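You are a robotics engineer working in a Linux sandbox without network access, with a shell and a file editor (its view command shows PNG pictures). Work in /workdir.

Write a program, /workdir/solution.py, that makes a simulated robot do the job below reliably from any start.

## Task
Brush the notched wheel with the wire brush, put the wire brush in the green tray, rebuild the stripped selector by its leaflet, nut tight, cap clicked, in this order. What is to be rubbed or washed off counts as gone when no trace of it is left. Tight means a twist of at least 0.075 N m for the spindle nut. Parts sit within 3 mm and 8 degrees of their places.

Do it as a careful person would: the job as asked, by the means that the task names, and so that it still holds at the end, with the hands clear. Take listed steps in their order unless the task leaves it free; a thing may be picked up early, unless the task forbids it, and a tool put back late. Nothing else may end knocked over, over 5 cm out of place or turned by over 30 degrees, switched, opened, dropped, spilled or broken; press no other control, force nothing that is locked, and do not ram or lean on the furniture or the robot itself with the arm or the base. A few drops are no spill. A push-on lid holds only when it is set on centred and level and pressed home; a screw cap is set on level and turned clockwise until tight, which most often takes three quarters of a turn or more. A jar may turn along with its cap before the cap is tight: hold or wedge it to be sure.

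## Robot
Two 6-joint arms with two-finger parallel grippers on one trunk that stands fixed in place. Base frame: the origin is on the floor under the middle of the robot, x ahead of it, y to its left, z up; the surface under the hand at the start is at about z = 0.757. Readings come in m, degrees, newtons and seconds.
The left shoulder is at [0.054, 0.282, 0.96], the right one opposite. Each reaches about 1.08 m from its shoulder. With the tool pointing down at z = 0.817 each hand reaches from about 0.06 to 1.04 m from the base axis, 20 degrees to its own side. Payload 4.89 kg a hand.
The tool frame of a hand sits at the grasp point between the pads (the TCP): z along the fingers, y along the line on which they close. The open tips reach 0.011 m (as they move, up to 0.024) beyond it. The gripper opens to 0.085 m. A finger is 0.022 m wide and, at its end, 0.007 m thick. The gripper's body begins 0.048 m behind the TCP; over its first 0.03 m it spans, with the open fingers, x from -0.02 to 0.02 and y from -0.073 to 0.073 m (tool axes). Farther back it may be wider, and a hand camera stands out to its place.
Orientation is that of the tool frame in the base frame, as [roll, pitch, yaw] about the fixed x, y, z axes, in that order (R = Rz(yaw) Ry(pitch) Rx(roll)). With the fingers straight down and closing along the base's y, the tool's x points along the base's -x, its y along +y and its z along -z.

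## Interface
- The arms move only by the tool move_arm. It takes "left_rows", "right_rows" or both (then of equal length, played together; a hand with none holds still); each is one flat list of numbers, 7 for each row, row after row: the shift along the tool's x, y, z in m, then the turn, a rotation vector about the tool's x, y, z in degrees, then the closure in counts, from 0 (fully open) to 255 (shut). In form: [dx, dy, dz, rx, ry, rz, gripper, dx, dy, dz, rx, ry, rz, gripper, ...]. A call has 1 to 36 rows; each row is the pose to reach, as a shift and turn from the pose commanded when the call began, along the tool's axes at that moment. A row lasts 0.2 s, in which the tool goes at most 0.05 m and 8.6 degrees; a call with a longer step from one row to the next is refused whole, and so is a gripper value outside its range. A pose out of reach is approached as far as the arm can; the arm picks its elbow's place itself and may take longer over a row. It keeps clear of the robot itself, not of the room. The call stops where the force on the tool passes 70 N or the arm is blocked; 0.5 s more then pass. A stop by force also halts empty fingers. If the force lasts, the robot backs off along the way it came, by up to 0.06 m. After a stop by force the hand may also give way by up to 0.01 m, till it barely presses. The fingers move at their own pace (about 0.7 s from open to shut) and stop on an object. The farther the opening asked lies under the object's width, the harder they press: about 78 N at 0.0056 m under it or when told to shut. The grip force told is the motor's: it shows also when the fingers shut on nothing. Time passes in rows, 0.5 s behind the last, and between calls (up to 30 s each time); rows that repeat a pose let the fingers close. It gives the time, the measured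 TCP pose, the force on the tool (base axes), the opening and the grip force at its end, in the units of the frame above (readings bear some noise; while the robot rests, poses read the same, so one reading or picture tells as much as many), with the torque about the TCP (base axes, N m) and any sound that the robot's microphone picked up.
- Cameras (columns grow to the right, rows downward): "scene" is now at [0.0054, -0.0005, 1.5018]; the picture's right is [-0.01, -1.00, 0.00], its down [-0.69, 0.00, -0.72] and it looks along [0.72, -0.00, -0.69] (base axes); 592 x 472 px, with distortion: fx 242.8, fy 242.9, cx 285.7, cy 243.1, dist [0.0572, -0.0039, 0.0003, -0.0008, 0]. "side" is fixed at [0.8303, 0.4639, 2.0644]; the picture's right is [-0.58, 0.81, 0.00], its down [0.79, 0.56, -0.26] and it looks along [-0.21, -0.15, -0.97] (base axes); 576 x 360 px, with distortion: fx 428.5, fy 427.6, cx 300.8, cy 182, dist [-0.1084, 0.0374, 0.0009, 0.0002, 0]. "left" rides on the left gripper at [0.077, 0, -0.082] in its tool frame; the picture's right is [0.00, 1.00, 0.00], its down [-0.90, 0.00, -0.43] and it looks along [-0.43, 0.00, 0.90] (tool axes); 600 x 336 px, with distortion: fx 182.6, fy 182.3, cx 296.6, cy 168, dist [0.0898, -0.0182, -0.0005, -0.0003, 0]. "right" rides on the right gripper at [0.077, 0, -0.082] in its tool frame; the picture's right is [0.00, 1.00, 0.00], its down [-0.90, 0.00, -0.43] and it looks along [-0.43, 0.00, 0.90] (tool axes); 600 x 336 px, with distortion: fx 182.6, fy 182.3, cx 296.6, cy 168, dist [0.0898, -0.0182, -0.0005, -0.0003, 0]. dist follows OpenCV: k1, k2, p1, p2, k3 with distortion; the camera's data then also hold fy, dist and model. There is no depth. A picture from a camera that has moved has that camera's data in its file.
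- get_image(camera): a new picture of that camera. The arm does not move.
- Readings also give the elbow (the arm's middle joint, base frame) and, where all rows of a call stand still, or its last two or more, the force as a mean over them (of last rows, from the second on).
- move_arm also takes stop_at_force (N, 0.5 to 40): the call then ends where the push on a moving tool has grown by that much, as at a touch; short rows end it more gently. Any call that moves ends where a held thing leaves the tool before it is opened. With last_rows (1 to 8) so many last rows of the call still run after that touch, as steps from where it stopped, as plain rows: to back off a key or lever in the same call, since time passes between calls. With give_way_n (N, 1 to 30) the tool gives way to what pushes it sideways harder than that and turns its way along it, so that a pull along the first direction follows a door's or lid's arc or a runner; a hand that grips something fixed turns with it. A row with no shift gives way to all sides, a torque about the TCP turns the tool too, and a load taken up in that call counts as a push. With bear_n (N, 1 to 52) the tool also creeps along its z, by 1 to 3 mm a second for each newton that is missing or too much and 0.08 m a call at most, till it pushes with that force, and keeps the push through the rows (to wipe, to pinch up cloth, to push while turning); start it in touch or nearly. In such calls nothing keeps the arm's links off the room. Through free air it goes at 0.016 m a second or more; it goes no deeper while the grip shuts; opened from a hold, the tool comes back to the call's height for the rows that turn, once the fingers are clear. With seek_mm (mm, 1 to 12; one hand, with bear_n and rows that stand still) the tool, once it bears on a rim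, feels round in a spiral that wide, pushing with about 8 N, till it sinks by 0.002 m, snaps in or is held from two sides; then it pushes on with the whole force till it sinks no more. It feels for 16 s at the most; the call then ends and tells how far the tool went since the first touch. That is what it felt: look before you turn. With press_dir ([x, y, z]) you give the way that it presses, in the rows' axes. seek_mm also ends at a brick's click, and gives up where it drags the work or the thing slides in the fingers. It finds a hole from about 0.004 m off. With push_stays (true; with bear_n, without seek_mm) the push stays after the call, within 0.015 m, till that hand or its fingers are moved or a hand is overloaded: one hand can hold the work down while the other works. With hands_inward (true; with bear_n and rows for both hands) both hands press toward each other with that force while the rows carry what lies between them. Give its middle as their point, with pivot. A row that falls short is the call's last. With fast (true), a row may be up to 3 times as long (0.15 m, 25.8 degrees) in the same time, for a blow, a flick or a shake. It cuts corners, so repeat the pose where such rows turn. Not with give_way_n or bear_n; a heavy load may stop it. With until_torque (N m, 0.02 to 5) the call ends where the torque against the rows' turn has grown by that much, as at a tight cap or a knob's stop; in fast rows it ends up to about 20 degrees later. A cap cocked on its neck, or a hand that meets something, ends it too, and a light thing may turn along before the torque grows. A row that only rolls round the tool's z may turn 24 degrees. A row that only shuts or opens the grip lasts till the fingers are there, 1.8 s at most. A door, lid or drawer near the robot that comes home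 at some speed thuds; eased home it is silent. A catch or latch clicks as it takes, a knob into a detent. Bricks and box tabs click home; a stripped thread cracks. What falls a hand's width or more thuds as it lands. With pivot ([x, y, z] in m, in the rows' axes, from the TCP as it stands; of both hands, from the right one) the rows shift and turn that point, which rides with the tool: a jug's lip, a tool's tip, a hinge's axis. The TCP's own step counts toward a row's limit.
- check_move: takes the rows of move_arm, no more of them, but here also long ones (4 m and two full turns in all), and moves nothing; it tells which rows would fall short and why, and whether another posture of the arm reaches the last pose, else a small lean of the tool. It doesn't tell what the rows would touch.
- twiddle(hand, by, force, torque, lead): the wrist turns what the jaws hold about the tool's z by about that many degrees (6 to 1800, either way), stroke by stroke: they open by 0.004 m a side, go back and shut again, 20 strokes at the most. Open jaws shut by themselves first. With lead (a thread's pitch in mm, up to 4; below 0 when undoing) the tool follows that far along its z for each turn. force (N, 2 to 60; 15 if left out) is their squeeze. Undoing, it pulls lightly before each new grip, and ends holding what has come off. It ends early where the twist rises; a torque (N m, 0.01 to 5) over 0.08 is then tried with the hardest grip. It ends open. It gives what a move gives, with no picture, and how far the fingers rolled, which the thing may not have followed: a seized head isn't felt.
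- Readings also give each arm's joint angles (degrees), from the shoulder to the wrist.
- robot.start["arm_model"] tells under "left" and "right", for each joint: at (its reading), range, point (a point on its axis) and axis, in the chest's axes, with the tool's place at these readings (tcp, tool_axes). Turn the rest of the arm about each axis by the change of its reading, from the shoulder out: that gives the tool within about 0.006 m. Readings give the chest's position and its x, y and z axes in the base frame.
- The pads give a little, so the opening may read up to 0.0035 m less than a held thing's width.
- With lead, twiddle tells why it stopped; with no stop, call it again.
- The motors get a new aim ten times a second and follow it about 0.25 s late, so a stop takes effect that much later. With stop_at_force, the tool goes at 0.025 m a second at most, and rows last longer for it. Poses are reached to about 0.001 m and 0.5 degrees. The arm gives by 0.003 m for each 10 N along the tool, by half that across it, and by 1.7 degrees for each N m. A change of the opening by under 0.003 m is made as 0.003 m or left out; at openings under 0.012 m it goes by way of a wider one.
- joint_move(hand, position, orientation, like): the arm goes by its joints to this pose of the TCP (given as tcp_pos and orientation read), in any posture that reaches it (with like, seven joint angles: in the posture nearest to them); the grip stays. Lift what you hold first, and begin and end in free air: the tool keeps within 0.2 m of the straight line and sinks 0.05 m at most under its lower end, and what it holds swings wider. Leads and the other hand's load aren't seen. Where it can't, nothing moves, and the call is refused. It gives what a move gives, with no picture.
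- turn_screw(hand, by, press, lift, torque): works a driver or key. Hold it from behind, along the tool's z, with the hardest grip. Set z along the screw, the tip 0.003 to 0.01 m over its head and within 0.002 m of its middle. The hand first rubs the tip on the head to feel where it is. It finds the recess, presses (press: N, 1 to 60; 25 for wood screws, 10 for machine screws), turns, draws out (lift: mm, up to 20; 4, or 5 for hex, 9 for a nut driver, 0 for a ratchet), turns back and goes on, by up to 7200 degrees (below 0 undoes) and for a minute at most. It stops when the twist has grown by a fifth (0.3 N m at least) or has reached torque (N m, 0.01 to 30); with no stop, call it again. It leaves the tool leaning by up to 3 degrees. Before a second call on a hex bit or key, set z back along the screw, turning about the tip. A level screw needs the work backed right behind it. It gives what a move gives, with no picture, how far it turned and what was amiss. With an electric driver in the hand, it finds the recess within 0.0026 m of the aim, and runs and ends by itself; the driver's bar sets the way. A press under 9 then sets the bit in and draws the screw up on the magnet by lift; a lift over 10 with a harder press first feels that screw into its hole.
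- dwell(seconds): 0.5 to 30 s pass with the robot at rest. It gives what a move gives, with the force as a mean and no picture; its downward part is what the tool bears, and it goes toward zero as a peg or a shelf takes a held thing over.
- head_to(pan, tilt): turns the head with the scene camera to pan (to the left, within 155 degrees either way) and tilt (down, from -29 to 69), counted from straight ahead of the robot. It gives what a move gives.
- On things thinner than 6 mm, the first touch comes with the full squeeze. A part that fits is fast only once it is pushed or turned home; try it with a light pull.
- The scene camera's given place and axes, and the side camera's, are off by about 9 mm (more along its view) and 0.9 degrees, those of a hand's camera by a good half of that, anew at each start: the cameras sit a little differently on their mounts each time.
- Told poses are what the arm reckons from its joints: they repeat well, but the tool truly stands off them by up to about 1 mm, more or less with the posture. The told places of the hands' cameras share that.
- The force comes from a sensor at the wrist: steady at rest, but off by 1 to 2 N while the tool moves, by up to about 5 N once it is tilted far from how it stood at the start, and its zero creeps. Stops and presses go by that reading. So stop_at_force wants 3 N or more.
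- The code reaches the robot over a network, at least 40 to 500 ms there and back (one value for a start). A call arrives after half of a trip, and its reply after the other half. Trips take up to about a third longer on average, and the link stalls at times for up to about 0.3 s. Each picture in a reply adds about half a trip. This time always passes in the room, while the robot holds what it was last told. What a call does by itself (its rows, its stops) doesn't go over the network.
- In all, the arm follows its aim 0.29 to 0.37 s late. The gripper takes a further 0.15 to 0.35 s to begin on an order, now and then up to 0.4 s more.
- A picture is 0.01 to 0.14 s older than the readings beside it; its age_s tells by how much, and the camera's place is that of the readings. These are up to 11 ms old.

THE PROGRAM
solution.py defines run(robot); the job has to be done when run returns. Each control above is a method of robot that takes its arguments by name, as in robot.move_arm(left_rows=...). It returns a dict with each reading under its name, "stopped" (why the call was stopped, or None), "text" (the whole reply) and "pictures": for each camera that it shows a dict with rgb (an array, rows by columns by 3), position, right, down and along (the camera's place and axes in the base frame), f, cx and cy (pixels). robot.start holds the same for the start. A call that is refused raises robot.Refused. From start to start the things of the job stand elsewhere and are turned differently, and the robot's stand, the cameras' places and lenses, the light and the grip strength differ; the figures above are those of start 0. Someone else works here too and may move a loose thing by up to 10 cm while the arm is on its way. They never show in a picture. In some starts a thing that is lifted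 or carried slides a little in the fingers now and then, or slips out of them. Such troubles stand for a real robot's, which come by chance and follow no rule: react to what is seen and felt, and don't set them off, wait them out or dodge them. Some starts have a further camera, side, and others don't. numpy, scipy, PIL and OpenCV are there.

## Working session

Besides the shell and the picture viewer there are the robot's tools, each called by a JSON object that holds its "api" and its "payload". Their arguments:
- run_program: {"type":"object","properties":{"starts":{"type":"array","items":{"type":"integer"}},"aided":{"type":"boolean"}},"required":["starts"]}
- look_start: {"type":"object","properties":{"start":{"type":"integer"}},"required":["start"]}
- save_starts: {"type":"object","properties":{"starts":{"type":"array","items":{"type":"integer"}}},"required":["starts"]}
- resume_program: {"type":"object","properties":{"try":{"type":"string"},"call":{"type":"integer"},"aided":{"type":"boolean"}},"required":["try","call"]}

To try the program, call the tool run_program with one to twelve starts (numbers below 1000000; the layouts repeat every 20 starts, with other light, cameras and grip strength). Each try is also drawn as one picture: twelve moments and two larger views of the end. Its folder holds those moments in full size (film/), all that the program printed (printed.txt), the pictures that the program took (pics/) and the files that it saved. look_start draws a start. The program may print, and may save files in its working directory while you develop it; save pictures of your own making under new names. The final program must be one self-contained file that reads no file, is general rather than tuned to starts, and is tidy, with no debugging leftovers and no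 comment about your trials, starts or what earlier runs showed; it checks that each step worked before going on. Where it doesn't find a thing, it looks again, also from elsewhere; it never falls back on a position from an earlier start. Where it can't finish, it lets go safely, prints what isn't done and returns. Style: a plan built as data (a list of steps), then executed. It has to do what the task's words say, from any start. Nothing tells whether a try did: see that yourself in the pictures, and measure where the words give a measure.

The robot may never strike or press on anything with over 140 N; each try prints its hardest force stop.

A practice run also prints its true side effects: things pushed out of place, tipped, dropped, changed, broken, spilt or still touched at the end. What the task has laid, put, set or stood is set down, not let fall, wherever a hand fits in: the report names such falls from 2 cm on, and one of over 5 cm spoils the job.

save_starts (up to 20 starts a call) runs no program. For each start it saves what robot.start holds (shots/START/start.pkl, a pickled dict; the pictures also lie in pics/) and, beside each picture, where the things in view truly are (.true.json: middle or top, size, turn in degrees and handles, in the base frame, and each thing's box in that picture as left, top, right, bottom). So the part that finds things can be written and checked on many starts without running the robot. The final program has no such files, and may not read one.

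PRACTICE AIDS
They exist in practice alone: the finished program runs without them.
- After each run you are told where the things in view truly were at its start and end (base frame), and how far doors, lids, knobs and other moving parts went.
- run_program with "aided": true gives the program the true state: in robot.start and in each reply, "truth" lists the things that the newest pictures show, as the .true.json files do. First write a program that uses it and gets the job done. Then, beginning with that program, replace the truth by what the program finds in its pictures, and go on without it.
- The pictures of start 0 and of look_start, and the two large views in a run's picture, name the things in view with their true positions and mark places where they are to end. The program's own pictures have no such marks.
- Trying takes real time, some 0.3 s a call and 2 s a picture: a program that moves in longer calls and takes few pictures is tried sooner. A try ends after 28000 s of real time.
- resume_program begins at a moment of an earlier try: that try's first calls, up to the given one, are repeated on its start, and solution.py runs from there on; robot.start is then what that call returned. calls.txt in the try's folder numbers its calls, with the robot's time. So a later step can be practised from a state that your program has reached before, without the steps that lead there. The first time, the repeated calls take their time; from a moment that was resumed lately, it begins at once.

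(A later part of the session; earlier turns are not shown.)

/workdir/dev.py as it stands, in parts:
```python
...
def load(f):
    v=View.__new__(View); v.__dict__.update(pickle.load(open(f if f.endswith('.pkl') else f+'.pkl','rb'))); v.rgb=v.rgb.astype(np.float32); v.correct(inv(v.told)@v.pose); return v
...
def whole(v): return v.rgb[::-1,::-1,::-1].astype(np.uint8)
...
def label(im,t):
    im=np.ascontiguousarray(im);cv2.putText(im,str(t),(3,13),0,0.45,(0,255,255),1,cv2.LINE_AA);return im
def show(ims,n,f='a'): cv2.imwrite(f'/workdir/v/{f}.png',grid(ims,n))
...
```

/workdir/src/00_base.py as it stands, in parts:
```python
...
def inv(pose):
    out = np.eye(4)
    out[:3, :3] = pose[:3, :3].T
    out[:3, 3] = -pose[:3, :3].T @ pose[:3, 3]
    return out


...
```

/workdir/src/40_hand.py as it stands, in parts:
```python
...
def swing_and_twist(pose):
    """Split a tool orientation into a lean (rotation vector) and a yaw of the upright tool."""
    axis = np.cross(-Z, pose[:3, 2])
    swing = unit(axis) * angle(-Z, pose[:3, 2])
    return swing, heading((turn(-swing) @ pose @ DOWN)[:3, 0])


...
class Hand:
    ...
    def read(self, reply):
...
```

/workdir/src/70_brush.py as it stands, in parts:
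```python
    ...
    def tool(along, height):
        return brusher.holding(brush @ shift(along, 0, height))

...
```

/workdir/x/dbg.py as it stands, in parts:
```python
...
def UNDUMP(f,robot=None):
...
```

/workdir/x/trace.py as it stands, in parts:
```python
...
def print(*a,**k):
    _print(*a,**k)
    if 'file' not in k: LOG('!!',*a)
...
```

```bash
cd /workdir && cat src/70_brush.py src/80_fit.py src/90_plan.py x/trace.py x/dbg.py dev.py
```

```text
# ---------------------------------------------------------------- brushing

NOTCHES = (-35.6, -17.8, 0, 17.8, 35.6)
WHEEL_GRIPS = [Grip((0, 0, 14.5), yaw, 22, cost=abs(yaw) / 4) for yaw in (-18, -33, -48)]
BRUSH_GRIPS = [Grip((60, 0, 22), yaw, 18, depth=10) for yaw in (0, 180)]
BRISTLES, STROKE = 70.0, 22.0


def over_tray(shop, hand):
    """The pose of the held brush on the tray's floor, turned the way that suits the hand."""
    poses = [shop.tray.frame(0, 0, 4) @ spin for spin in spins(180)]
    return min(poses, key=lambda pose: hand.strain(hand.holding(pose)))


def wait_over_tray(shop, hand):
    shop.travel(hand, hand.within_reach(hand.holding(raised(over_tray(shop, hand), 25))))


def brushing_poses(shop, holder, brusher):
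    """The wheel's pose for brushing, low over the bench, and the brush's pose on its rim."""
    relief, side = shop.relief(), holder.side
    bristles_ahead = turn(Z, 0 if brusher.load.pose[0, 0] < 0 else 180)
    for height, back, aside in itertools.product(range(50, 200, 15), (30, 60, 0, 90, -30), (0, 60, -60)):
        wheel = shop.front @ shift(back, aside, height) @ turn(X, -45 * side) @ turn(Z, 90 * side)
        rim = holder.load.at(wheel).frame(-38.5, 0, 5) @ turn(Z, -90 * side) @ turn(X, 90 * side)
        brush = rim @ bristles_ahead @ shift(-BRISTLES * shop.scale)
        strokes = [brush @ shift(way * STROKE) for way in (-1, 1)]
        if (all(holder.is_clear(holder.holding(wheel @ turn(Z, a)), relief, holder.gap) for a in NOTCHES[::2])
                and all(brusher.is_clear(brusher.holding(pose), relief, brusher.gap) for pose in strokes)
                and min(apply(pose, BRUSH.vertices)[:, 0].min() for pose in strokes) > 250):
            return wheel, brush
    raise Trouble("there is no room for brushing")


def dirty_notches(holder):
    holder.look()
    return []


def scrub(brusher, brush):
    """Rub the bristles to and fro over the rim with a steady push."""
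    def tool(along, height):
        return brusher.holding(brush @ shift(along, 0, height))

    brusher.go(tool(0, 6))
    if not brusher.touch(tool(0, -10), step=1.5):
        brusher.go(tool(0, 15))
        raise Trouble("the bristles missed the wheel")
    for _ in range(2):
        height = (inv(brush) @ brusher.held.pose)[2, 3]
        brusher.play([tool(STROKE * np.sin(row * np.pi / 3), height) for row in range(1, 37)], bear_n=5)
        brusher.check_load()
    brusher.go(tool(0, 15))


def brush_wheel(shop):
    brusher = shop.nearer_hand(shop.tray.middle)
    holder = shop.other(brusher)
    make_ready(shop, WHEEL, WHEEL_GRIPS, [holder])
    fetch(shop, BRUSH, BRUSH_GRIPS, [brusher])
    wait_over_tray(shop, brusher)
    fetch(shop, WHEEL, WHEEL_GRIPS, [holder])
    wheel, brush = brushing_poses(shop, holder, brusher)
    shop.travel(holder, holder.holding(wheel))
    ready = brusher.holding(brush @ shift(0, 0, 20))
    aside = shift(*170 * brusher.side * shop.front[:3, 1]) @ ready
    shop.travel(brusher, aside)
    notches = dirty_notches(holder) or NOTCHES
    try:
        for _ in range(4):
            check_hold(holder)
            brusher.go(ready)
            for notch in notches:
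                holder.go(holder.holding(wheel @ turn(Z, -notch)))
                scrub(brusher, brush)
            brusher.go(ready, aside)
            holder.go(holder.holding(wheel))
            notches = dirty_notches(holder)
            if not notches:
                break
    finally:
        brusher.move(aside)
    if notches:
        raise Trouble("some crust is left on the wheel")
    wait_over_tray(shop, brusher)
    empty_hand(shop, holder)


def stow_brush(shop):
    hand = next((hand for hand in shop.hands if hand.load), None)
    hand = hand or fetch(shop, BRUSH, BRUSH_GRIPS, [shop.nearer_hand(shop.tray.middle)])
    if not sight_tray(shop, shop.inspect(shop.tray.middle, 150, hand)):
        raise Trouble("the green tray is not in sight")
    check_hold(hand)
    set_down(shop, hand, over_tray(shop, hand))
    brush = locate(shop, BRUSH)
    if np.any(np.abs(shop.tray.local(brush.world(BRUSH.vertices))) > (148, 38, 42)):
        raise Trouble("the brush does not lie in the tray")


# ---------------------------------------------------------------- fitting

def check_hold(hand):
    """See whether the load has slid between the pads, and allow for it."""
    view, held = hand.look(), hand.held
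    seen = refine(held, [view], np.array([np.r_[3 * hand.pose[:3, axis], 0, 0, 0, 0] for axis in (0, 1)]))
    slide = (seen.middle - held.middle) @ hand.pose[:3, 0]
    if abs(slide) > 8 / held.model.radius:
        hand.load = held.at(shift(slide) @ hand.load.pose)


def sight_selector(shop, hand, facing=None):
    """Measure the housing's place anew, and how far the wheel and the shift arm are turned on it."""
    views = shop.inspect(shop.housing.world((0, 0, 62)), 50, hand, facing=facing)
    housing = refine(shop.housing, views, np.diag([5, 5, 0, 0, 0, 3, 0]), (6, 4, 3, 2, 2, 1.5), shop.selector[1:])
    if rate(housing, views, shop.selector[1:]) < 0.1:
        raise Trouble("the housing is not where it was")
    shop.housing = housing
    return views


def push_home(hand, seat, way, stroke):
    """Push the load along a direction to its seat, from stroke before it; feel round if it catches on a rim."""
    def tool(back):
        return hand.holding(shift(*-way * back) @ seat)

    def is_home():
        return (seat - hand.held.pose)[:3, 3] @ way < 4

    for width in (3, 5, 0):
        hand.go(tool(stroke), step=6)
        if not width:
            raise Trouble(f"the {hand.load.model.name} does not go home")
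        check_hold(hand)
        hand.go(tool(stroke))
        hand.touch(tool(-4))
        for _ in range(2):
            if not is_home():
                hand.bear(8, seek_mm=width, press_dir=(way @ hand.aim[:3, :3]).tolist())
        if is_home():
            return


def put_on(shop, hand, seat, stroke):
    shop.travel(hand, hand.holding(raised(seat, stroke)))
    push_home(hand, seat, -Z, stroke)


def slide_in_arm(shop, hand, seat, stroke):
    """Feel for the floor of the housing's window, and slide the arm along it to the stop."""
    mouth = seat @ shift(0, -stroke)
    shop.travel(hand, hand.holding(mouth @ shift(0, -3, 6)))
    hand.go(hand.holding(raised(mouth, 4)))
    if not hand.touch(hand.holding(raised(mouth, -6)), force=3):
        raise Trouble("the shift arm found no floor")
    floor = (inv(seat) @ hand.held.pose)[2, 3]
    push_home(hand, raised(seat, floor + 1.5), seat[:3, 1], stroke)
    hand.touch(raised(hand.aim, -4), force=3)


def screw_on_nut(shop, hand, seat, stroke):
    shop.travel(hand, hand.holding(raised(seat, stroke)))
    check_hold(hand)
    hand.go(hand.holding(raised(seat, stroke)))
    if not hand.touch(hand.holding(seat)):
        raise Trouble("the nut missed the spindle")
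    for _ in range(6):
        if hand.twiddle(by=1080, force=15, torque=0.1, lead=1.25)["stopped"]:
            break


def put_on_lever(shop, hand, seat, stroke):
    """Lower the lever with its roller clear of the wheel, and swing it into the notch."""
    put_on(shop, hand, seat @ turn(Z, -9), stroke)
    hand.go(hand.holding(hand.held.pose @ turn(Z, 9)), spin=2)


def click_on_cap(shop, hand, seat, stroke):
    shop.travel(hand, hand.holding(raised(seat, stroke)))
    check_hold(hand)
    hand.go(hand.holding(raised(seat, stroke)))
    hand.touch(hand.holding(seat))
    for force, options in ((12, {}), (25, {"seek_mm": 3}), (45, {})):
        if hand.reply.get("heard") or hand.bear(force, 6, **options).get("heard"):
            hand.bear(force, 4)
            return
    hand.go(hand.holding(raised(seat, stroke)), step=4)
    raise Trouble("the cap did not click")


def put_on_shoe(shop, hand, seat, stroke):
    """Put the shoe on the pin, and bring the shift arm to the middle with it."""
    put_on(shop, hand, seat, stroke)
    hand.touch(hand.holding(shift(*-(inv(seat) @ hand.held.pose)[0, 3] * seat[:3, 0]) @ hand.held.pose), force=3)


def plug_in(shop, hand, seat, stroke):
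    shop.travel(hand, hand.holding(seat @ shift(stroke + 2)))
    push_home(hand, seat, -seat[:3, 0], stroke)


def fit(shop, part, seat, grips, method, stroke):
    """Fetch a part and bring it to its seat (in the housing's frame) by the method, which starts stroke before it."""
    seat = scaled(seat, shop.scale)
    hand = fetch(shop, part, grips, shop.hands, shop.housing.pose @ seat)
    sight_selector(shop, hand, hand.yaw(hand.holding(shop.housing.pose @ seat)))
    method(shop, hand, shop.housing.pose @ seat, stroke * shop.scale)
    shop.fitted.append(let_go(hand).at(seat))


def centre_wheel(shop):
    pass


# ---------------------------------------------------------------- the plan

Step = namedtuple("Step", "title action details", defaults=[{}])
ADJUSTER_GRIPS = [Grip((7, 0, 0), 180, 12.7, ahead=6.5)]

PLAN = [
    Step("map the bench", map_bench),
    Step("find the parts", take_stock),
    Step("brush the notched wheel", brush_wheel),
    Step("put the wire brush in the green tray", stow_brush),
    Step("slide in the shift arm", fit, dict(
        part=ARM, seat=shift(0, 0, 25), method=slide_in_arm, stroke=36,
        grips=[Grip((0, -42, 4.5), 90, 12, depth=3)])),
    Step("put in the spindle", fit, dict(
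        part=SPINDLE, seat=shift(0, 0, 25), method=put_on, stroke=42,
        grips=[Grip((0, 0, 51), 90, 8.2, depth=6)])),
    Step("put on the notched wheel", fit, dict(
        part=WHEEL, seat=shift(0, 0, 65.5), method=put_on, stroke=30, grips=WHEEL_GRIPS)),
    Step("screw the nut tight", fit, dict(
        part=NUT, seat=shift(0, 0, 83.5) @ turn(Z, 90), method=screw_on_nut, stroke=12,
        grips=[Grip((0, 0, 5.5), 0, 12.9)])),
    Step("turn the wheel back to its middle notch", centre_wheel),
    Step("put on the spring", fit, dict(
        part=SPRING, seat=shift(*POST, 62.5) @ turn(Z, -31), method=put_on, stroke=32,
        grips=[Grip((0, 0, 9), 0, 12.8, depth=4, ahead=3), Grip((0, 0, 9), 180, 12.8, depth=4, ahead=-3)])),
    Step("put on the detent lever", fit, dict(
        part=LEVER, seat=shift(*POST, 75.3), method=put_on_lever, stroke=19,
        grips=[Grip((0, 0, 5), 97, 14, depth=3.2, ahead=2)])),
    Step("click on the cap", fit, dict(
        part=CAP, seat=shift(*POST, 84.5) @ turn(Z, 90), method=click_on_cap, stroke=10,
        grips=[Grip((0, 0, 5.5), 0, 13.9)])),
    Step("put on the brass shoe", fit, dict(
        part=SHOE, seat=shift(*PIN, 34), method=put_on_shoe, stroke=14,
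        grips=[Grip((0, 0, 5.5), 90, 18, ahead=5)])),
    *[Step(f"plug in the {which} cable adjuster", fit, dict(
        part=ADJUSTER, seat=shift(*socket) @ turn(X, 30), method=plug_in, stroke=18, grips=ADJUSTER_GRIPS))
      for which, socket in zip(("back", "front"), SOCKETS)],
]
ATTEMPTS = 5


def empty_hands(shop):
    for hand in sorted(shop.hands, key=lambda hand: not hand.lost_load):
        empty_hand(shop, hand)


def carry_out(shop, step):
    """Do a step, starting it afresh with empty hands after any trouble; tells whether it got done."""
    for attempt in range(ATTEMPTS):
        try:
            if attempt:
                empty_hands(shop)
            step.action(shop, **step.details)
            return True
        except (Trouble, shop.robot.Refused) as trouble:
            print(f"{step.title}: {trouble}")
    return False


def withdraw(shop):
    empty_hands(shop)
    for hand in shop.hands:
        shop.park(hand)


def run(robot):
    shop = Workshop(robot)
    undone = list(itertools.dropwhile(lambda step: carry_out(shop, step), PLAN))
    carry_out(shop, Step("withdraw the hands", withdraw))
    print("Not done: " + "; ".join(step.title for step in undone) if undone else "All steps are done.")
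import json,glob
def _wrap(name,after):
    f=globals()[name]
    def g(*a,**k):
        r=f(*a,**k)
        try: after(r,*a,**k)
        except Exception: LOG('logfail',name,traceback.format_exc()[-300:])
        return r
    globals()[name]=g
def HF(p): return inv(DBG['shop'].housing.pose)@p
def D(b):
    if b is None: return 'None'
    p=HF(b.pose); return '%s L%.2f %s y%.0f t%.0f'%(b.model.name.split()[-1],b.likeness,apply(inv(DBG['shop'].housing.pose),b.middle).round(1),heading(p[:3,0]),angle(p[:3,2],Z))
def firsts(r):
    o={}
    for b in r: o.setdefault((b.model,round(angle(b.pose[:3,2],Z)/90)),b)
    return ' | '.join([D(r[0])]+['%s %.2f t%d'%(b.model.name.split()[-1],b.likeness,k[1]*90) for k,b in list(o.items())[1:3]]) if r else 'none'
_wrap('search',lambda r,*a:LOG(' search',firsts(r)))
_wrap('search_along',lambda r,*a:LOG(' along',D(r[0]),'rev %.2f'%max([b.likeness for b in r if b.pose[:3,0]@r[0].pose[:3,0]<0])))
_wrap('confirm',lambda r,shop,b:LOG(' confirm',D(r),'was',D(b)))
_wrap('plan_move',lambda r,*a:LOG(' plan_move cost %.0f'%r[0].cost,'to',D(r[0].body.at(r[1])),'tool tilt %.0f'%angle(r[0].grip.tool(r[0].body.at(r[1]))[:3,2],-Z)))
_pick=pick
def pick(shop,body,hold):
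    g=hold.grip;LOG(' pick',hold.hand.name,D(body),'grip',g.point,g.yaw,g.lean,g.ahead,'open %.0f cost %.0f tilt %.0f'%(hold.opening,hold.cost,angle(g.tool(hold.body)[:3,2],-Z)))
    DBG['rate']=1
    try: _pick(shop,body,hold)
    finally: DBG['rate']=0
    LOG('  gap %.1f of %.1f'%(hold.hand.gap,g.width*body.scale))
_wrap('rate',lambda r,b,*a:DBG.get('rate') and LOG('  rate %.2f'%r,apply(inv(DBG['shop'].housing.pose),b.middle).round(1)))
_ch=check_hold
def check_hold(hand,*a):
    p=hand.load.pose;r=_ch(hand,*a);LOG('  hold',(hand.load.pose-p)[:3,3],rotvec(hand.load.pose@inv(p)));DUMP('h%04d'%DBG['n'],hand.load.at(p));return r
_ss=sight_selector
def sight_selector(shop,*a,**k):
    p=shop.housing.pose;DBG['rate']=1
    try: r=_ss(shop,*a,**k)
    finally: DBG['rate']=0
    d=inv(p)@shop.housing.pose;LOG(' housing moved',d[:2,3],'%.2f'%rotvec(d)[2]);DUMP('v%04d'%DBG['n'],dict(shop=shop,views=r));return r
def _meth(n):
    f=getattr(Hand,n)
    def g(h,*a,**k):
        r=f(h,*a,**k)
        if h.load: p=HF(h.held.pose);LOG('  ',n,(p[:3,3]/h.load.scale).round(1),'y%.0f'%heading(p[:3,0]),'gap %.1f'%h.gap,'F',h.force,'Tz',h.torque[2])
        return r
    setattr(Hand,n,g)
for _n in('touch','bear','twiddle'):_meth(_n)
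_print=print
def print(*a,**k):
    _print(*a,**k)
    if 'file' not in k: LOG('!!',*a)
def run(robot):
    cfg=json.load(open('/workdir/cfg.json'));spy=Spy(robot);first=0
    try:
        if robot.start['clock']>5:
            for f in sorted(glob.glob('/workdir/runs/%s/c*.p'%cfg.get('from','*')))[::-1]:
                _,first,n,clock=os.path.basename(f)[:-2].split('_');first=int(first)
                if abs(float(clock)-robot.start['clock'])<cfg.get('slack',3):
                    shop=UNDUMP(f,spy)
                    if all(length(h.pose[:3,3]-np.array(robot.start[h.name+'_tcp_pos'])*1000)<3 for h in shop.hands): break
            else: LOG('no checkpoint',robot.start['clock']);return
            DBG['n']=int(n);LOG('resumed',f)
            for h in shop.hands: h.read(robot.start)
        else: shop=Workshop(spy)
        DBG['shop']=shop
        if 'experiment' in globals(): return experiment(shop)
        for i,step in list(enumerate(PLAN))[first:cfg.get('last',99)]:
            if i: shop.left.read(spy.dwell(seconds=0.5));DUMP('c_%d_%d_%.1f'%(i,DBG['n'],DBG['clock']),shop)
            LOG('STEP',i,step.title)
            if i in cfg.get('skip',[]): continue
            if not carry_out(shop,step): LOG('FAILED');break
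        else: LOG('ALL DONE')
        shop.left.read(spy.dwell(seconds=0.5));DUMP('c_%d_%d_%.1f'%(i+1,DBG['n'],DBG['clock']),shop)
        if cfg.get('last',99)>20:
            if shop.fitted: DUMP('final',dict(shop=shop,views=shop.inspect(shop.housing.world((0,0,62)),50)))
            carry_out(shop,Step('withdraw',withdraw))
        LOG('END',resource.getrusage(0).ru_maxrss>>10,'MB',[p.name for p in missing_parts(shop)])
    except Exception: LOG('CRASH',traceback.format_exc())
import pickle,time as _t,os,traceback,io,resource
np.set_printoptions(precision=2,suppress=True,linewidth=170)
cv2.setNumThreads(1)
DBG={'n':0,'clock':0,'pic':0}
def LOG(*a):
    with open('log.txt','a') as f: print('[%d|%d|c%d]'%(DBG['n'],DBG['clock'],_t.process_time()),*a,file=f)
def SAVE(name,v):
    d={k:x for k,x in v.__dict__.items() if k not in('tint','edge_field','soft_edges','free')}; d['rgb']=d['rgb'].astype(np.uint8); d['hand']=v.hand.name
    pickle.dump(d,open(name+'.pkl','wb')); return v
def TRUTH(rep): return {t['name']:t for t in rep.get('truth',[]) if 'centre' in t}
def EXTRA(rep):
    return ' | '.join(l for l in rep['text'].split('\n') if not l.startswith(('clock','left_','right_','chest','head pan','left joints','right joints')))
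class Spy:
    def __init__(s,r): s.r=r; s.start=r.start; s.Refused=r.Refused
    def __getattr__(s,n):
        def f(**k):
            DBG['n']+=1; rep=getattr(s.r,n)(**k); DBG['clock']=rep.get('clock',DBG['clock'])
            if 'truth' in rep and n=='get_image': DBG['truth']=rep['truth']
            if n!='get_image' and EXTRA(rep): LOG('   >',n,EXTRA(rep).replace('the force on the tool changed by as much as was asked','TOUCH').split('; the commanded pose')[0][:200])
            return rep
        return f
_look=Hand.look
def _lk(self):
    v=_look(self); v.id=DBG['n']; v.truth=DBG.get('truth'); SAVE('p%04d'%v.id,v); return v
Hand.look=_lk
def DUMP(name,obj):
    names={id(v):k for k,v in globals().items() if isinstance(v,Model)}
    def enc(o):
        if isinstance(o,Model): return ('@M',names[id(o)])
        if isinstance(o,View): return ('@V',os.path.abspath(getattr(o,'file','p%04d'%o.id)),o.pose,o.hand.name)
        if isinstance(o,Spy): return None
        if isinstance(o,(Body,Hand,Workshop)): return ('@O',type(o).__name__,{k:enc(v) for k,v in o.__dict__.items() if k not in('reply','hands')})
        if isinstance(o,(list,tuple)): return [enc(x) for x in o]
        if isinstance(o,dict): return {k:enc(v) for k,v in o.items()}
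        return o
    pickle.dump(enc(obj),open(name+'.p','wb'))
def UNDUMP(f,robot=None):
    vs=[]
    def dec(o):
        if isinstance(o,tuple):
            if o[0]=='@M': return globals()[o[1]]
            if o[0]=='@V':
                p=o[1] if os.path.exists(o[1]+'.pkl') else os.path.join(os.path.dirname(os.path.abspath(f)),os.path.basename(o[1]))
                v=View.__new__(View); v.__dict__.update(pickle.load(open(p+'.pkl','rb'))); v.rgb=v.rgb.astype(np.float32); v.correct(inv(v.told)@o[2]); v.file=p; vs.append(v); return v
            x=object.__new__(globals()[o[1]]); x.__dict__.update({k:dec(v) for k,v in o[2].items()})
            if 'robot' in x.__dict__: x.robot=robot
            if o[1]=='Workshop': x.hands=x.left,x.right; DBG['shop']=x
            return x
        if isinstance(o,list): return [dec(x) for x in o]
        if isinstance(o,dict): return {k:dec(v) for k,v in o.items()}
        return o
    r=dec(pickle.load(open(f,'rb')))
    for v in vs:
        if 'shop' in DBG: v.hand=getattr(DBG['shop'],v.hand)
    return r
import glob,pickle,time,sys,json,os,re
for _f in sorted(glob.glob('/workdir/src/*.py')): exec(compile(open(_f).read(),_f,'exec'))
np.set_printoptions(precision=2,suppress=True,linewidth=170)
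def load(f):
    v=View.__new__(View); v.__dict__.update(pickle.load(open(f if f.endswith('.pkl') else f+'.pkl','rb'))); v.rgb=v.rgb.astype(np.float32); v.correct(inv(v.told)@v.pose); return v
def crop(v,P,mm=20,size=300,pts=(),aspect=1.0,gamma=0.8):
    P=np.array(P,float);uv=v.project(P);half=mm*v.focal[0]/((P-v.eye)@v.pose[:3,2]);S=size/2/half
    M=np.array([[-1/S,0,uv[0]+half],[0,-1/S,uv[1]+half*aspect]])
    im=cv2.warpAffine(v.rgb,M,(size,int(size*aspect)),flags=cv2.INTER_CUBIC|cv2.WARP_INVERSE_MAP)
    im=np.ascontiguousarray((255*(im.clip(0,255)/255)**gamma).astype(np.uint8)[...,::-1])
    for Q,col in zip(pts,[(0,0,255),(0,255,0),(255,255,0),(255,0,255)]):
        for u in v.project(np.array(Q,float).reshape(-1,3)):
            x,y=(M[:,2]-u)*S
            if 0<=x<size-1 and 0<=y<im.shape[0]-1: im[int(y):int(y)+2,int(x):int(x)+2]=col
    return im
def whole(v): return v.rgb[::-1,::-1,::-1].astype(np.uint8)
def grid(ims,n):
    ims=list(ims);h=max(i.shape[0] for i in ims);w=max(i.shape[1] for i in ims)
    ims=[cv2.copyMakeBorder(np.ascontiguousarray(i),0,h-i.shape[0],0,w-i.shape[1],0) for i in ims]
    while len(ims)%n: ims.append(np.zeros_like(ims[0]))
    return np.vstack([np.hstack(ims[i:i+n]) for i in range(0,len(ims),n)])
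def label(im,t):
    im=np.ascontiguousarray(im);cv2.putText(im,str(t),(3,13),0,0.45,(0,255,255),1,cv2.LINE_AA);return im
def show(ims,n,f='a'): cv2.imwrite(f'/workdir/v/{f}.png',grid(ims,n))
def truth(s):
    T={}
    for f in glob.glob(f'/workdir/shots/{s%20}/pics/*.true.json'):
        for t in json.load(open(f))['things']:
            if 'centre' in t and 'size' in t:
                n=t['name'].split()[-1];t['c']=np.array(t['centre'])*1000
                if n=='adjuster' and n in T and length(T[n]['c']-t['c'])>10: n='adjuster2'
                T[n]=t
    return T
def rect(v,F,xs,ys,z=0,res=0.2,g=10,gamma=0.8):
    rgb,_=v.colours(level_grid(F,xs,ys,z,res));im=np.ascontiguousarray((255*(rgb/255)**gamma).astype(np.uint8)[::-1,:,::-1])
    if g:
        for x in range(-(-xs[0]//g)*g,xs[1],g):
            for y in range(-(-ys[0]//g)*g,ys[1],g): cv2.circle(im,(int((x-xs[0])/res),im.shape[0]-1-int((y-ys[0])/res)),1 if x or y else 3,(0,0,255) if x%(5*g) or y%(5*g) else (0,255,255),-1)
    return im
def TB(s):
    h=truth(s)['housing'];return shift(*h['c'][:2],h['foot_top_z'][0]*1000)@turn(Z,h['yaw'])@shift(0,-1.5,0)
def views(s,pat='s*'): return [load(f) for f in sorted(glob.glob(sorted(glob.glob(f'/workdir/runs/*_start{s}'))[-1]+f'/{pat}.pkl')) if 'cal.pkl' not in f]
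exec(open('/workdir/x/dbg.py').read()); Hand.look=_look; LOG=print
def near(T,p):
    n=min(T,key=lambda n:length((T[n]['c']-p)[:2])+99*(n in('board','housing')));return n if length((T[n]['c']-p)[:2])<45 else '-'
def short(b): return b.model.name.split()[-1][:4]
```

```bash
cd /workdir && ls runs/020_start5 | grep -v '^p0' | head -40; cut -c1-210 runs/020_start5/log.txt | sed -n 1,140p
```

```text
c_1_55_112.2.p
c_2_198_389.6.p
c_3_407_870.2.p
c_4_430_914.7.p
c_5_484_1023.2.p
c_6_974_1991.2.p
calls.txt
film
film.png
h0365.p
h0417.p
h0477.p
log.txt
pics
printed.txt
solution.py
v0471.p
[0|0|c0] STEP 0 map the bench
[55|112|c16] STEP 1 find the parts
[94|167|c35]  along brush L1.96 [351.3 189.2   5.8] y-118 t3 rev 1.26
[94|167|c36]  along brush L1.82 [350.6 187.8   6.3] y-118 t1 rev 1.20
[94|167|c38]  along brush L0.09 [344.6 -84.5   5.6] y-179 t4 rev 0.08
[94|167|c40]  along brush L0.77 [362.9 183.    5.1] y-110 t1 rev 0.49
[103|207|c42]  along brush L1.73 [352.5 189.4   5. ] y-117 t1 rev 1.22
[111|222|c49]  search adjuster L1.22 [250.3 -92.4   5.1] y0 t1
[121|240|c53]  search adjuster L1.32 [190.1 -92.2   4.9] y1 t2
[131|258|c59]  search spindle L0.68 [161.1  72.1   3.3] y-167 t88 | nut 0.39 t90 | cap 0.37 t90
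[141|276|c69]  search wheel L1.23 [120.4   3.3  15.8] y-162 t1 | arm 0.49 t90 | spindle 0.45 t90
[151|299|c78]  search arm L1.79 [  80.  -100.5    8.7] y174 t1 | arm 0.77 t180 | spindle 0.76 t90
[160|323|c80]  search nut L1.31 [-155.3  -30.3    4.2] y118 t2
[168|334|c82]  search cap L1.75 [-210.2  -15.4    4.3] y103 t1 | spring 0.90 t0 | cap 0.82 t90
[179|351|c84]  search spring L1.35 [-300.8   31.2   -2.6] y99 t1 | cap 1.32 t0 | cap 0.83 t90
[188|366|c90]  search lever L1.79 [-300.9  -68.4   -2.9] y-146 t18 | lever 1.35 t180 | spindle 1.12 t90
[197|385|c93]  search shoe L1.67 [-174.3   17.5    4.9] y-153 t0 | shoe 1.15 t90
[198|389|c93] STEP 2 brush the notched wheel
[209|408|c94]  confirm wheel L1.31 [120.4   3.1  15.3] y-162 t0 was wheel L1.23 [120.3   3.3  15.3] y-162 t0
[218|423|c95]  confirm brush L1.79 [352.  189.3   5.6] y-117 t0 was brush L1.73 [352.5 189.4   5. ] y-117 t1
[218|423|c95]  pick right brush L1.79 [352.  189.3   5.6] y-117 t0 grip (60, 0, 22) 180 0.0 0.0 open 25 cost 21 tilt 0
[221|429|c95]   rate 0.29 [352.9 190.5   5.6]
[224|436|c95]   gap 16.8 of 16.7
[236|456|c96]  confirm wheel L1.87 [120.7   3.   15.3] y-161 t0 was wheel L1.31 [120.4   3.1  15.3] y-162 t0
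[236|456|c96]  pick left wheel L1.87 [120.7   3.   15.3] y-161 t0 grip (0, 0, 14.5) -18 0.0 0.0 open 28 cost 35 tilt 0
[239|460|c96]   rate 0.46 [120.5   3.   15.3]
[240|463|c96]    > move_arm stopped in row 7 (left hand): TOUCH
[241|464|c96] !! brush the notched wheel: the fingers met something at the notched wheel
[247|483|c96]    > move_arm stopped in row 10 (right hand): TOUCH
[247|483|c96]    touch [ -31.  -234.6    0.1] y0 gap 16.8 F [-0.6  1.1  2. ] Tz 0.04
[259|501|c102]  search wheel L1.33 [120.4   3.4  15.8] y162 t1
[259|501|c102]  confirm wheel L1.33 [120.4   3.5  15.3] y162 t0 was wheel L1.87 [120.7   3.   15.3] y-161 t0
[259|501|c103]  plan_move cost 20 to wheel L1.33 [-237.8 -217.6    0. ] y120 t0 tool tilt 0
[259|501|c103]  pick right wheel L1.33 [120.4   3.5  15.3] y162 t0 grip (0, 0, 15) -20 0.0 0.0 open 28 cost 20 tilt 0
[262|512|c103]   rate 0.35 [120.3   3.4  15.3]
[265|519|c103]   gap 20.0 of 20.4
[268|528|c103]    > move_arm stopped in row 15 (right hand): TOUCH
[268|528|c103]    touch [-256.2 -234.8   -9.4] y120 gap 20.0 F [-1.1  0.5 -1.3] Tz -0.01
[279|547|c110]  search wheel L1.81 [-236.8 -217.3    0.2] y138 t0
[279|547|c110]  confirm wheel L1.81 [-237.  -217.4    0. ] y138 t0 was wheel L0.00 [-237.8 -217.6    0. ] y120 t0
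[288|571|c113]  along brush L2.15 [ -26.3 -217.5    6.5] y-0 t2 rev 1.61
[288|571|c113]  confirm brush L2.15 [ -26.4 -217.2    5.6] y-0 t0 was brush L0.00 [ -27.8 -217.6    5.6] y-0 t0
[288|571|c113]  pick right brush L2.15 [ -26.4 -217.2    5.6] y-0 t0 grip (60, 0, 22) 180 0.0 0.0 open 25 cost 19 tilt 0
[290|577|c113]   rate 0.36 [ -27.6 -216.5    5.6]
[293|584|c113]   gap 16.8 of 16.7
[304|603|c114]  confirm wheel L1.83 [-236.8 -217.4    0. ] y138 t0 was wheel L1.81 [-237.  -217.4    0. ] y138 t0
[304|603|c114]  pick left wheel L1.83 [-236.8 -217.4    0. ] y138 t0 grip (0, 0, 14.5) -18 0.0 0.0 open 28 cost 21 tilt 0
[307|607|c114]   rate 0.51 [-236.9 -217.3    0. ]
[310|613|c114]    > move_arm stopped in row 5 (left hand): the held thing left the tool
[310|613|c114] !! brush the notched wheel: the notched wheel slipped from the fingers
[317|633|c115]    > move_arm stopped in row 14 (right hand): TOUCH
[317|633|c115]    touch [ -29.7 -235.    -8.8] y-0 gap 16.8 F [0.1 0.3 0.7] Tz 0.04
[328|652|c122]  search wheel L1.81 [-236.5 -217.9    0.2] y138 t0
[328|652|c122]  confirm wheel L1.82 [-236.6 -217.9    0. ] y138 t0 was wheel L0.00 [-236.6 -217.4    0.1] y138 t0
[337|676|c125]  along brush L2.03 [ -27.5 -216.8    5.8] y0 t0 rev 1.61
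[337|676|c125]  confirm brush L2.17 [ -27.6 -217.2    5.6] y-0 t0 was brush L0.00 [ -27.8 -217.6    5.6] y-0 t0
[337|676|c125]  pick right brush L2.17 [ -27.6 -217.2    5.6] y-0 t0 grip (60, 0, 22) 180 0.0 0.0 open 25 cost 19 tilt 0
[339|681|c126]   rate 0.39 [ -28.7 -216.5    5.6]
[342|688|c126]   gap 16.8 of 16.7
[353|709|c126]  confirm wheel L1.87 [-236.7 -218.     0. ] y138 t0 was wheel L1.82 [-236.6 -217.9    0. ] y138 t0
[353|709|c126]  pick left wheel L1.87 [-236.7 -218.     0. ] y138 t0 grip (0, 0, 14.5) -18 0.0 0.0 open 28 cost 21 tilt 0
[356|713|c126]   rate 0.48 [-236.7 -217.8    0. ]
[359|720|c127]   gap 20.4 of 20.4
[365|729|c127]   hold [0. 0. 0.] [0. 0. 0.]
[369|737|c127]    > move_arm stopped in row 8 (right hand): TOUCH
[369|737|c127]    touch [  -7.5 -132.5   74. ] y-90 gap 16.8 F [ 0.2 -0.2  2.2] Tz 0.04
[375|760|c127]    > move_arm stopped in row 9 (right hand): TOUCH
[375|760|c127]    touch [  -8.2 -132.7   74.1] y-90 gap 16.8 F [0.3 0.4 1.9] Tz 0.05
[381|783|c127]    > move_arm stopped in row 9 (right hand): TOUCH
[381|783|c127]    touch [  -7.9 -132.9   74.4] y-90 gap 16.8 F [0.4 0.3 2.8] Tz 0.07
[387|806|c127]    > move_arm stopped in row 9 (right hand): TOUCH
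[387|806|c127]    touch [  -8.7 -132.7   74.1] y-90 gap 16.8 F [0.5 0.2 1.2] Tz 0.05
[393|829|c127]    > move_arm stopped in row 10 (right hand): TOUCH
[393|829|c127]    touch [  -8.7 -132.2   73.1] y-90 gap 16.8 F [-0.1 -0.1  1.9] Tz 0.02
[404|865|c127]    > move_arm stopped in row 14 (left hand): TOUCH
[404|865|c127]    touch [ -29.4 -235.1   -8.8] y90 gap 20.4 F [ 0.1  0.6 -2.1] Tz 0.05
[407|870|c127] STEP 3 put the wire brush in the green tray
[417|886|c128]   hold [-1.25  0.    0.  ] [0. 0. 0.]
[419|895|c128]    > move_arm stopped in row 14 (right hand): TOUCH
[419|895|c128]    touch [532.9 -45.8  -4.9] y-176 gap 16.8 F [ 0.  -0.1  0.3] Tz -0.01
[429|910|c131]  along brush L1.70 [493.1 -42.1   9.5] y-177 t1 rev 1.25
[429|910|c131]  confirm brush L1.70 [493.2 -41.8   8.8] y-176 t0 was brush L0.00 [493.3 -42.6   9.3] y-176 t0
[430|914|c131] STEP 4 slide in the shift arm
[438|925|c132]  confirm arm L1.74 [  80.2 -100.4    8.3] y174 t0 was arm L1.79 [  80.  -100.5    8.3] y174 t0
[438|925|c132]  pick right arm L1.74 [  80.2 -100.4    8.3] y174 t0 grip (0, -42, 4.5) 90 0.0 0.0 open 19 cost 47 tilt 0
[441|933|c132]   rate 0.37 [  80.1 -101.     8.3]
[444|940|c132]   gap 11.2 of 11.1
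[445|941|c132]    > move_arm stopped in row 2 (right hand): the held thing left the tool
[445|941|c132] !! slide in the shift arm: the shift arm slipped from the fingers
[455|957|c142]  search arm L1.85 [  80.5 -101.7    8.9] y174 t1 | arm 0.94 t180
[455|957|c142]  confirm arm L1.85 [  80.3 -101.7    8.3] y174 t0 was arm L0.00 [ 80.9 -99.5   8.4] y174 t0
[455|957|c143]  pick right arm L1.85 [  80.3 -101.7    8.3] y174 t0 grip (0, -42, 4.5) 90 0.0 0.0 open 19 cost 47 tilt 0
[458|975|c143]   rate 0.38 [  80.5 -102.1    8.3]
[461|981|c143]   gap 11.2 of 11.1
[471|998|c143]   rate 0.38 [ 0.1  1.4 41.7]
[471|998|c143]  housing moved [-0.22 -0.09] -0.10
[475|1004|c143]    > move_arm stopped in row 4 (right hand): TOUCH
[475|1004|c143]    touch [  0.4 -35.2  28.3] y-0 gap 11.2 F [-0.5  0.5  0.9] Tz -0.02
[477|1005|c143]   hold [-1.4  0.   0. ] [0. 0. 0.]
[480|1017|c143]    touch [ 0.3  2.6 29.8] y-0 gap 11.2 F [-3.4  1.1  0.1] Tz 0.0
[481|1018|c143]    > move_arm stopped in row 3 (right hand): TOUCH
[481|1018|c143]    touch [-0.1  2.9 29. ] y-0 gap 11.2 F [-3.5  1.3  0.3] Tz 0.01
[484|1023|c143] STEP 5 put in the spindle
[493|1033|c145]  search spindle L0.91 [211.4  55.6   3.4] y89 t89
[493|1033|c146]  confirm None was spindle L0.00 [194.6   9.7  30.3] y0 t0
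[513|1059|c148]  search adjuster L0.13 [149.7   3.1   7.6] y91 t0 | shoe 0.13 t90 | lever 0.11 t90
[521|1070|c150]  search lever L0.06 [227.6  24.6  10.4] y-79 t93 | shoe 0.06 t90 | shoe 0.05 t0
[530|1083|c158]  search spindle L0.75 [229.6  55.9   3.1] y90 t90 | arm 0.69 t90 | lever 0.58 t90
[539|1102|c159]  search lever L0.26 [ 102.3 -143.4    2.4] y-116 t10 | lever 0.26 t90 | lever 0.25 t180
[547|1112|c161]  search lever L0.11 [310.4 -66.6  -3. ] y-84 t90 | lever 0.09 t180 | cap 0.09 t90
[555|1122|c162]  search lever L0.04 [327.2   0.9   2.8] y-31 t171 | lever 0.04 t90 | lever 0.04 t0
[605|1196|c188]  search arm L0.72 [ 94.2 -40.    9.9] y-157 t86 | spindle 0.65 t90 | lever 0.48 t90
[615|1236|c190]  search nut L1.41 [-89.9 -33.5   4.1] y115 t1
[620|1250|c190] !! put in the spindle: the right hand was held up
[621|1251|c190] !! put in the spindle: the right hand was held up
[643|1289|c211]  search spindle L0.66 [ 93.8 -28.   11.7] y-51 t92 | arm 0.62 t90 | lever 0.57 t90
[652|1325|c212]  search nut L1.45 [-96.6 -32.2   4.3] y117 t1 | nut 0.43 t90
[660|1336|c215]  search shoe L1.73 [-113.9   16.2    5.2] y-155 t1 | shoe 1.16 t90
[670|1351|c218]  search cap L1.67 [-151.1  -15.7    4.3] y103 t1 | spring 0.96 t0 | cap 0.83 t90
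[680|1372|c224]  search spindle L0.82 [160.9  71.5   2. ] y-10 t90 | arm 0.52 t180 | arm 0.50 t90
[691|1392|c226]  search lever L0.63 [ -1.8 134.6   4.5] y81 t83 | lever 0.41 t180 | lever 0.34 t0
[700|1405|c231]  search spindle L0.37 [124.6  51.    4.6] y-52 t91 | arm 0.36 t0 | arm 0.31 t90
[710|1427|c232]  search lever L0.26 [-156.9   -5.     9.1] y128 t90 | lever 0.22 t180 | cap 0.19 t0
[758|1494|c260]  search spindle L0.99 [ 85.1 -52.7   6.2] y81 t91 | arm 0.82 t90 | arm 0.58 t180
[769|1537|c261]  search nut L1.31 [-96.5 -32.4   4.2] y116 t2
[778|1554|c272]  search spindle L0.95 [220.6  43.3   2.7] y-132 t90 | arm 0.60 t90 | arm 0.52 t0
[786|1575|c281]  search spindle L0.66 [152.8  45.    4.2] y95 t91 | arm 0.44 t90 | lever 0.35 t90
[794|1593|c286]  search adjuster L0.17 [201.5 -24.2   4.3] y92 t6 | arm 0.16 t90 | shoe 0.14 t90
[803|1614|c289]  search cap L1.78 [-150.4  -15.3    4.5] y100 t1 | spring 0.94 t0 | nut 0.72 t0
[811|1625|c293]  search shoe L1.66 [-113.4   16.5    4.9] y-155 t1 | shoe 1.10 t90
[820|1644|c305]  search spindle L0.98 [307.   41.4   3.8] y88 t90 | arm 0.90 t90 | lever 0.60 t90
[828|1666|c315]  search spindle L0.85 [359.7 -61.    8.6] y-2 t90 | arm 0.80 t90 | adjuster 0.62 t0
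[877|1751|c344]  search spindle L0.72 [ 78.9 -33.2  21.4] y77 t90 | arm 0.63 t90 | arm 0.58 t180
[886|1793|c348]  search cap L1.76 [-150.5  -15.2    4.1] y101 t1 | nut 0.72 t0
[895|1812|c359]  search arm L0.86 [ 361.3 -117.5    6.9] y-41 t79 | spindle 0.75 t90 | adjuster 0.57 t0
[905|1838|c360]  search nut L1.47 [-96.1 -31.9   4.3] y118 t1 | nut 0.50 t90
[914|1856|c372]  search spindle L1.03 [276.7  43.3   2.7] y85 t90 | arm 0.67 t90 | lever 0.45 t90
[922|1876|c374]  search spindle L0.88 [205.6  45.1   3. ] y89 t90
[922|1876|c374]  confirm None was spindle L1.03 [276.   41.9   5.1] y86 t90
[922|1876|c374] !! put in the spindle: the spindle is not to be found
```

```bash
cd /workdir && sed -n 553,622p runs/020_start5/calls.txt | cut -c1-150; cat > t.py <<'E'
exec(open('dev.py').read())
R='runs/020_start5/'
shop=UNDUMP(R+'c_5_484_1023.2.p')
ims=[]
for f in sorted(glob.glob(R+'p0[56]*.pkl')):
    n=int(f[-8:-4])
    if 548<=n<=625:
        v=load(f); p=inv(shop.housing.pose)@v.tool
        print(n,v.hand,p[:3,3].round(0),v.tool[:3,3].round(0),swing_and_twist(v.tool))
        ims.append(label(cv2.resize(whole(v),None,fx=.4,fy=.4),n))
show(ims,6)
E
python3 t.py
```

```text
553 1120.8 s get_image
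554 1122.7 s move_arm
555 1123.0 s get_image
556 1127.2 s move_arm
557 1127.5 s get_image
558 1129.4 s move_arm
559 1129.8 s get_image
560 1131.7 s move_arm
561 1132.0 s get_image
562 1133.9 s move_arm
563 1134.3 s get_image
564 1136.6 s move_arm
565 1137.0 s get_image
566 1139.1 s move_arm
567 1139.4 s get_image
568 1141.5 s move_arm
569 1141.9 s get_image
570 1144.0 s move_arm
571 1144.3 s get_image
572 1146.4 s move_arm
573 1146.7 s get_image
574 1148.7 s move_arm
575 1149.0 s get_image
576 1151.8 s move_arm
577 1152.1 s get_image
578 1154.2 s move_arm
579 1154.5 s get_image
580 1156.4 s move_arm
581 1156.8 s get_image
582 1158.9 s move_arm
583 1159.2 s get_image
584 1163.8 s move_arm
585 1167.5 s move_arm
586 1167.8 s get_image
587 1169.7 s move_arm
588 1170.0 s get_image
589 1172.1 s move_arm
590 1172.4 s get_image
591 1174.8 s move_arm
592 1175.2 s get_image
593 1177.2 s move_arm
594 1177.5 s get_image
595 1182.6 s move_arm
596 1186.8 s move_arm
597 1187.1 s get_image
598 1188.4 s move_arm
599 1190.2 s move_arm
600 1190.5 s get_image
601 1192.5 s move_arm
602 1192.8 s get_image
603 1194.2 s move_arm
604 1196.0 s move_arm
605 1196.3 s get_image
606 1220.8 s move_arm
607 1224.9 s move_arm
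608 1229.9 s move_arm
609 1230.3 s get_image
610 1232.0 s move_arm
611 1232.3 s get_image
612 1234.0 s move_arm
613 1234.4 s get_image
614 1236.3 s move_arm
615 1236.8 s get_image
616 1242.6 s move_arm
617 1246.6 s move_arm
618 1246.9 s get_image
619 1248.2 s move_arm
620 1250.0 s move_arm
621 1251.2 s move_arm
622 1253.7 s move_arm
549 right [264.  43.  57.] [ 740. -342.  830.] (array([ -3.57, -19.88,   0.  ]), np.float64(-9.917812717395242))
551 right [326.   5.  56.] [ 691. -394.  829.] (array([ -4.32, -24.73,   0.  ]), np.float64(-9.900000000000002))
553 right [381.  47.  55.] [ 720. -457.  828.] (array([ -2.98, -19.68,   0.  ]), np.float64(-9.729828794928043))
555 right [326.  50.  56.] [ 735. -404.  829.] (array([-0.41, -0.03,  0.  ]), np.float64(-10.000349067356765))
557 right [  54. -117.   94.] [ 629. -102.  867.] (array([ 0.2 , -0.04,  0.  ]), np.float64(-12.099999999999993))
559 right [ 164. -118.   93.] [ 604. -210.  866.] (array([-0.02, -0.1 ,  0.  ]), np.float64(-12.499999999999993))
561 right [ 273. -118.   93.] [ 581. -317.  866.] (array([-0.12, -0.08,  0.  ]), np.float64(-12.000087266506904))
563 right [ 383. -118.   93.] [ 559. -424.  866.] (array([ 0.16,  0.27, -0.  ]), np.float64(-12.500261800052366))
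565 right [519. -72. 178.] [ 574. -567.  951.] (array([ 0.04,  0.2 , -0.  ]), np.float64(-12.0))
567 right [478.  77. 178.] [ 729. -558.  951.] (array([-0.04, -0.2 ,  0.  ]), np.float64(-11.900000000000006))
569 right [420. 211. 209.] [ 872. -530.  982.] (array([ -4.59, -19.47,   0.  ]), np.float64(-12.452898211308))
571 right [328. 210. 210.] [ 891. -440.  983.] (array([ -3.89, -19.62,   0.  ]), np.float64(-12.04710178869199))
573 right [239. 212. 208.] [ 911. -353.  981.] (array([ -4.53, -19.48,   0.  ]), np.float64(-12.535265430836583))
575 right [148. 210. 210.] [ 928. -264.  983.] (array([ -4.36, -19.52,   0.  ]), np.float64(-12.035265430836592))
577 right [328.  37. 132.] [ 721. -404.  905.] (array([ 0.2 , -0.04,  0.  ]), np.float64(-11.999999999999998))
579 right [209.  37. 133.] [ 747. -287.  906.] (array([ 0.2 , -0.04,  0.  ]), np.float64(-11.999999999999998))
581 right [ 89.  37. 133.] [ 772. -170.  906.] (array([ 0.02,  0.1 , -0.  ]), np.float64(-12.499999999999993))
583 right [-31.  37. 131.] [798. -52. 904.] (array([-0.16, -0.27,  0.  ]), np.float64(-12.100261800052367))
586 left [-277. -117.   91.] [698. 220. 864.] (array([-0.08,  0.12,  0.  ]), np.float64(-12.19991273349308))
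588 left [-166. -118.   93.] [674. 113. 866.] (array([ 0.1 , -0.02,  0.  ]), np.float64(-12.099999999999993))
590 left [ -57. -118.   93.] [651.   6. 866.] (array([ 0.1 , -0.02,  0.  ]), np.float64(-12.199999999999987))
592 left [-152.   37.  132.] [823.  66. 905.] (array([ 0.02,  0.1 , -0.  ]), np.float64(-12.099999999999996))
594 left [-271.   38.  133.] [849. 182. 906.] (array([-0.,  0.,  0.]), np.float64(-12.099999999999993))
597 right [ 16. -80.  82.] [673. -73. 855.] (array([ 16.44, -11.39,   0.  ]), np.float64(55.300000000000004))
600 right [114. -18.  93.] [ 713. -183.  866.] (array([ 20.35, -14.36,   0.  ]), np.float64(55.43376607064563))
602 right [90. 97. 93.] [ 831. -183.  866.] (array([ 16.5 , -11.14,   0.  ]), np.float64(54.870171205071976))
605 right [32. 15. 82.] [ 762. -109.  855.] (array([ 0.08, -0.06,  0.  ]), np.float64(55.500000000000014))
609 left [-166.  -83.   59.] [709. 105. 832.] (array([18.55, -6.93,  0.  ]), np.float64(69.78254720181516))
611 left [-114.  -27.   57.] [752.  42. 830.] (array([23.62, -8.78,  0.  ]), np.float64(69.60000000000001))
613 left [-146.   41.   68.] [825.  60. 841.] (array([19.06, -6.98,  0.  ]), np.float64(69.61790276680067))
615 left [-161.  -20.   57.] [769.  87. 830.] (array([ 0.22,  0.02, -0.  ]), np.float64(69.60017453314673))
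618 right [128.  73.  62.] [ 799. -215.  835.] (array([-12.98, -15.09,   0.  ]), np.float64(-40.41754273652559))
623 right [ -2. -62. 116.] [694. -60. 889.] (array([-0.43, -0.11,  0.  ]), np.float64(-12.100698135245183))
625 right [ 99. -63. 118.] [ 672. -158.  891.] (array([-0.06,  0.22,  0.  ]), np.float64(-12.099825466853268))
```

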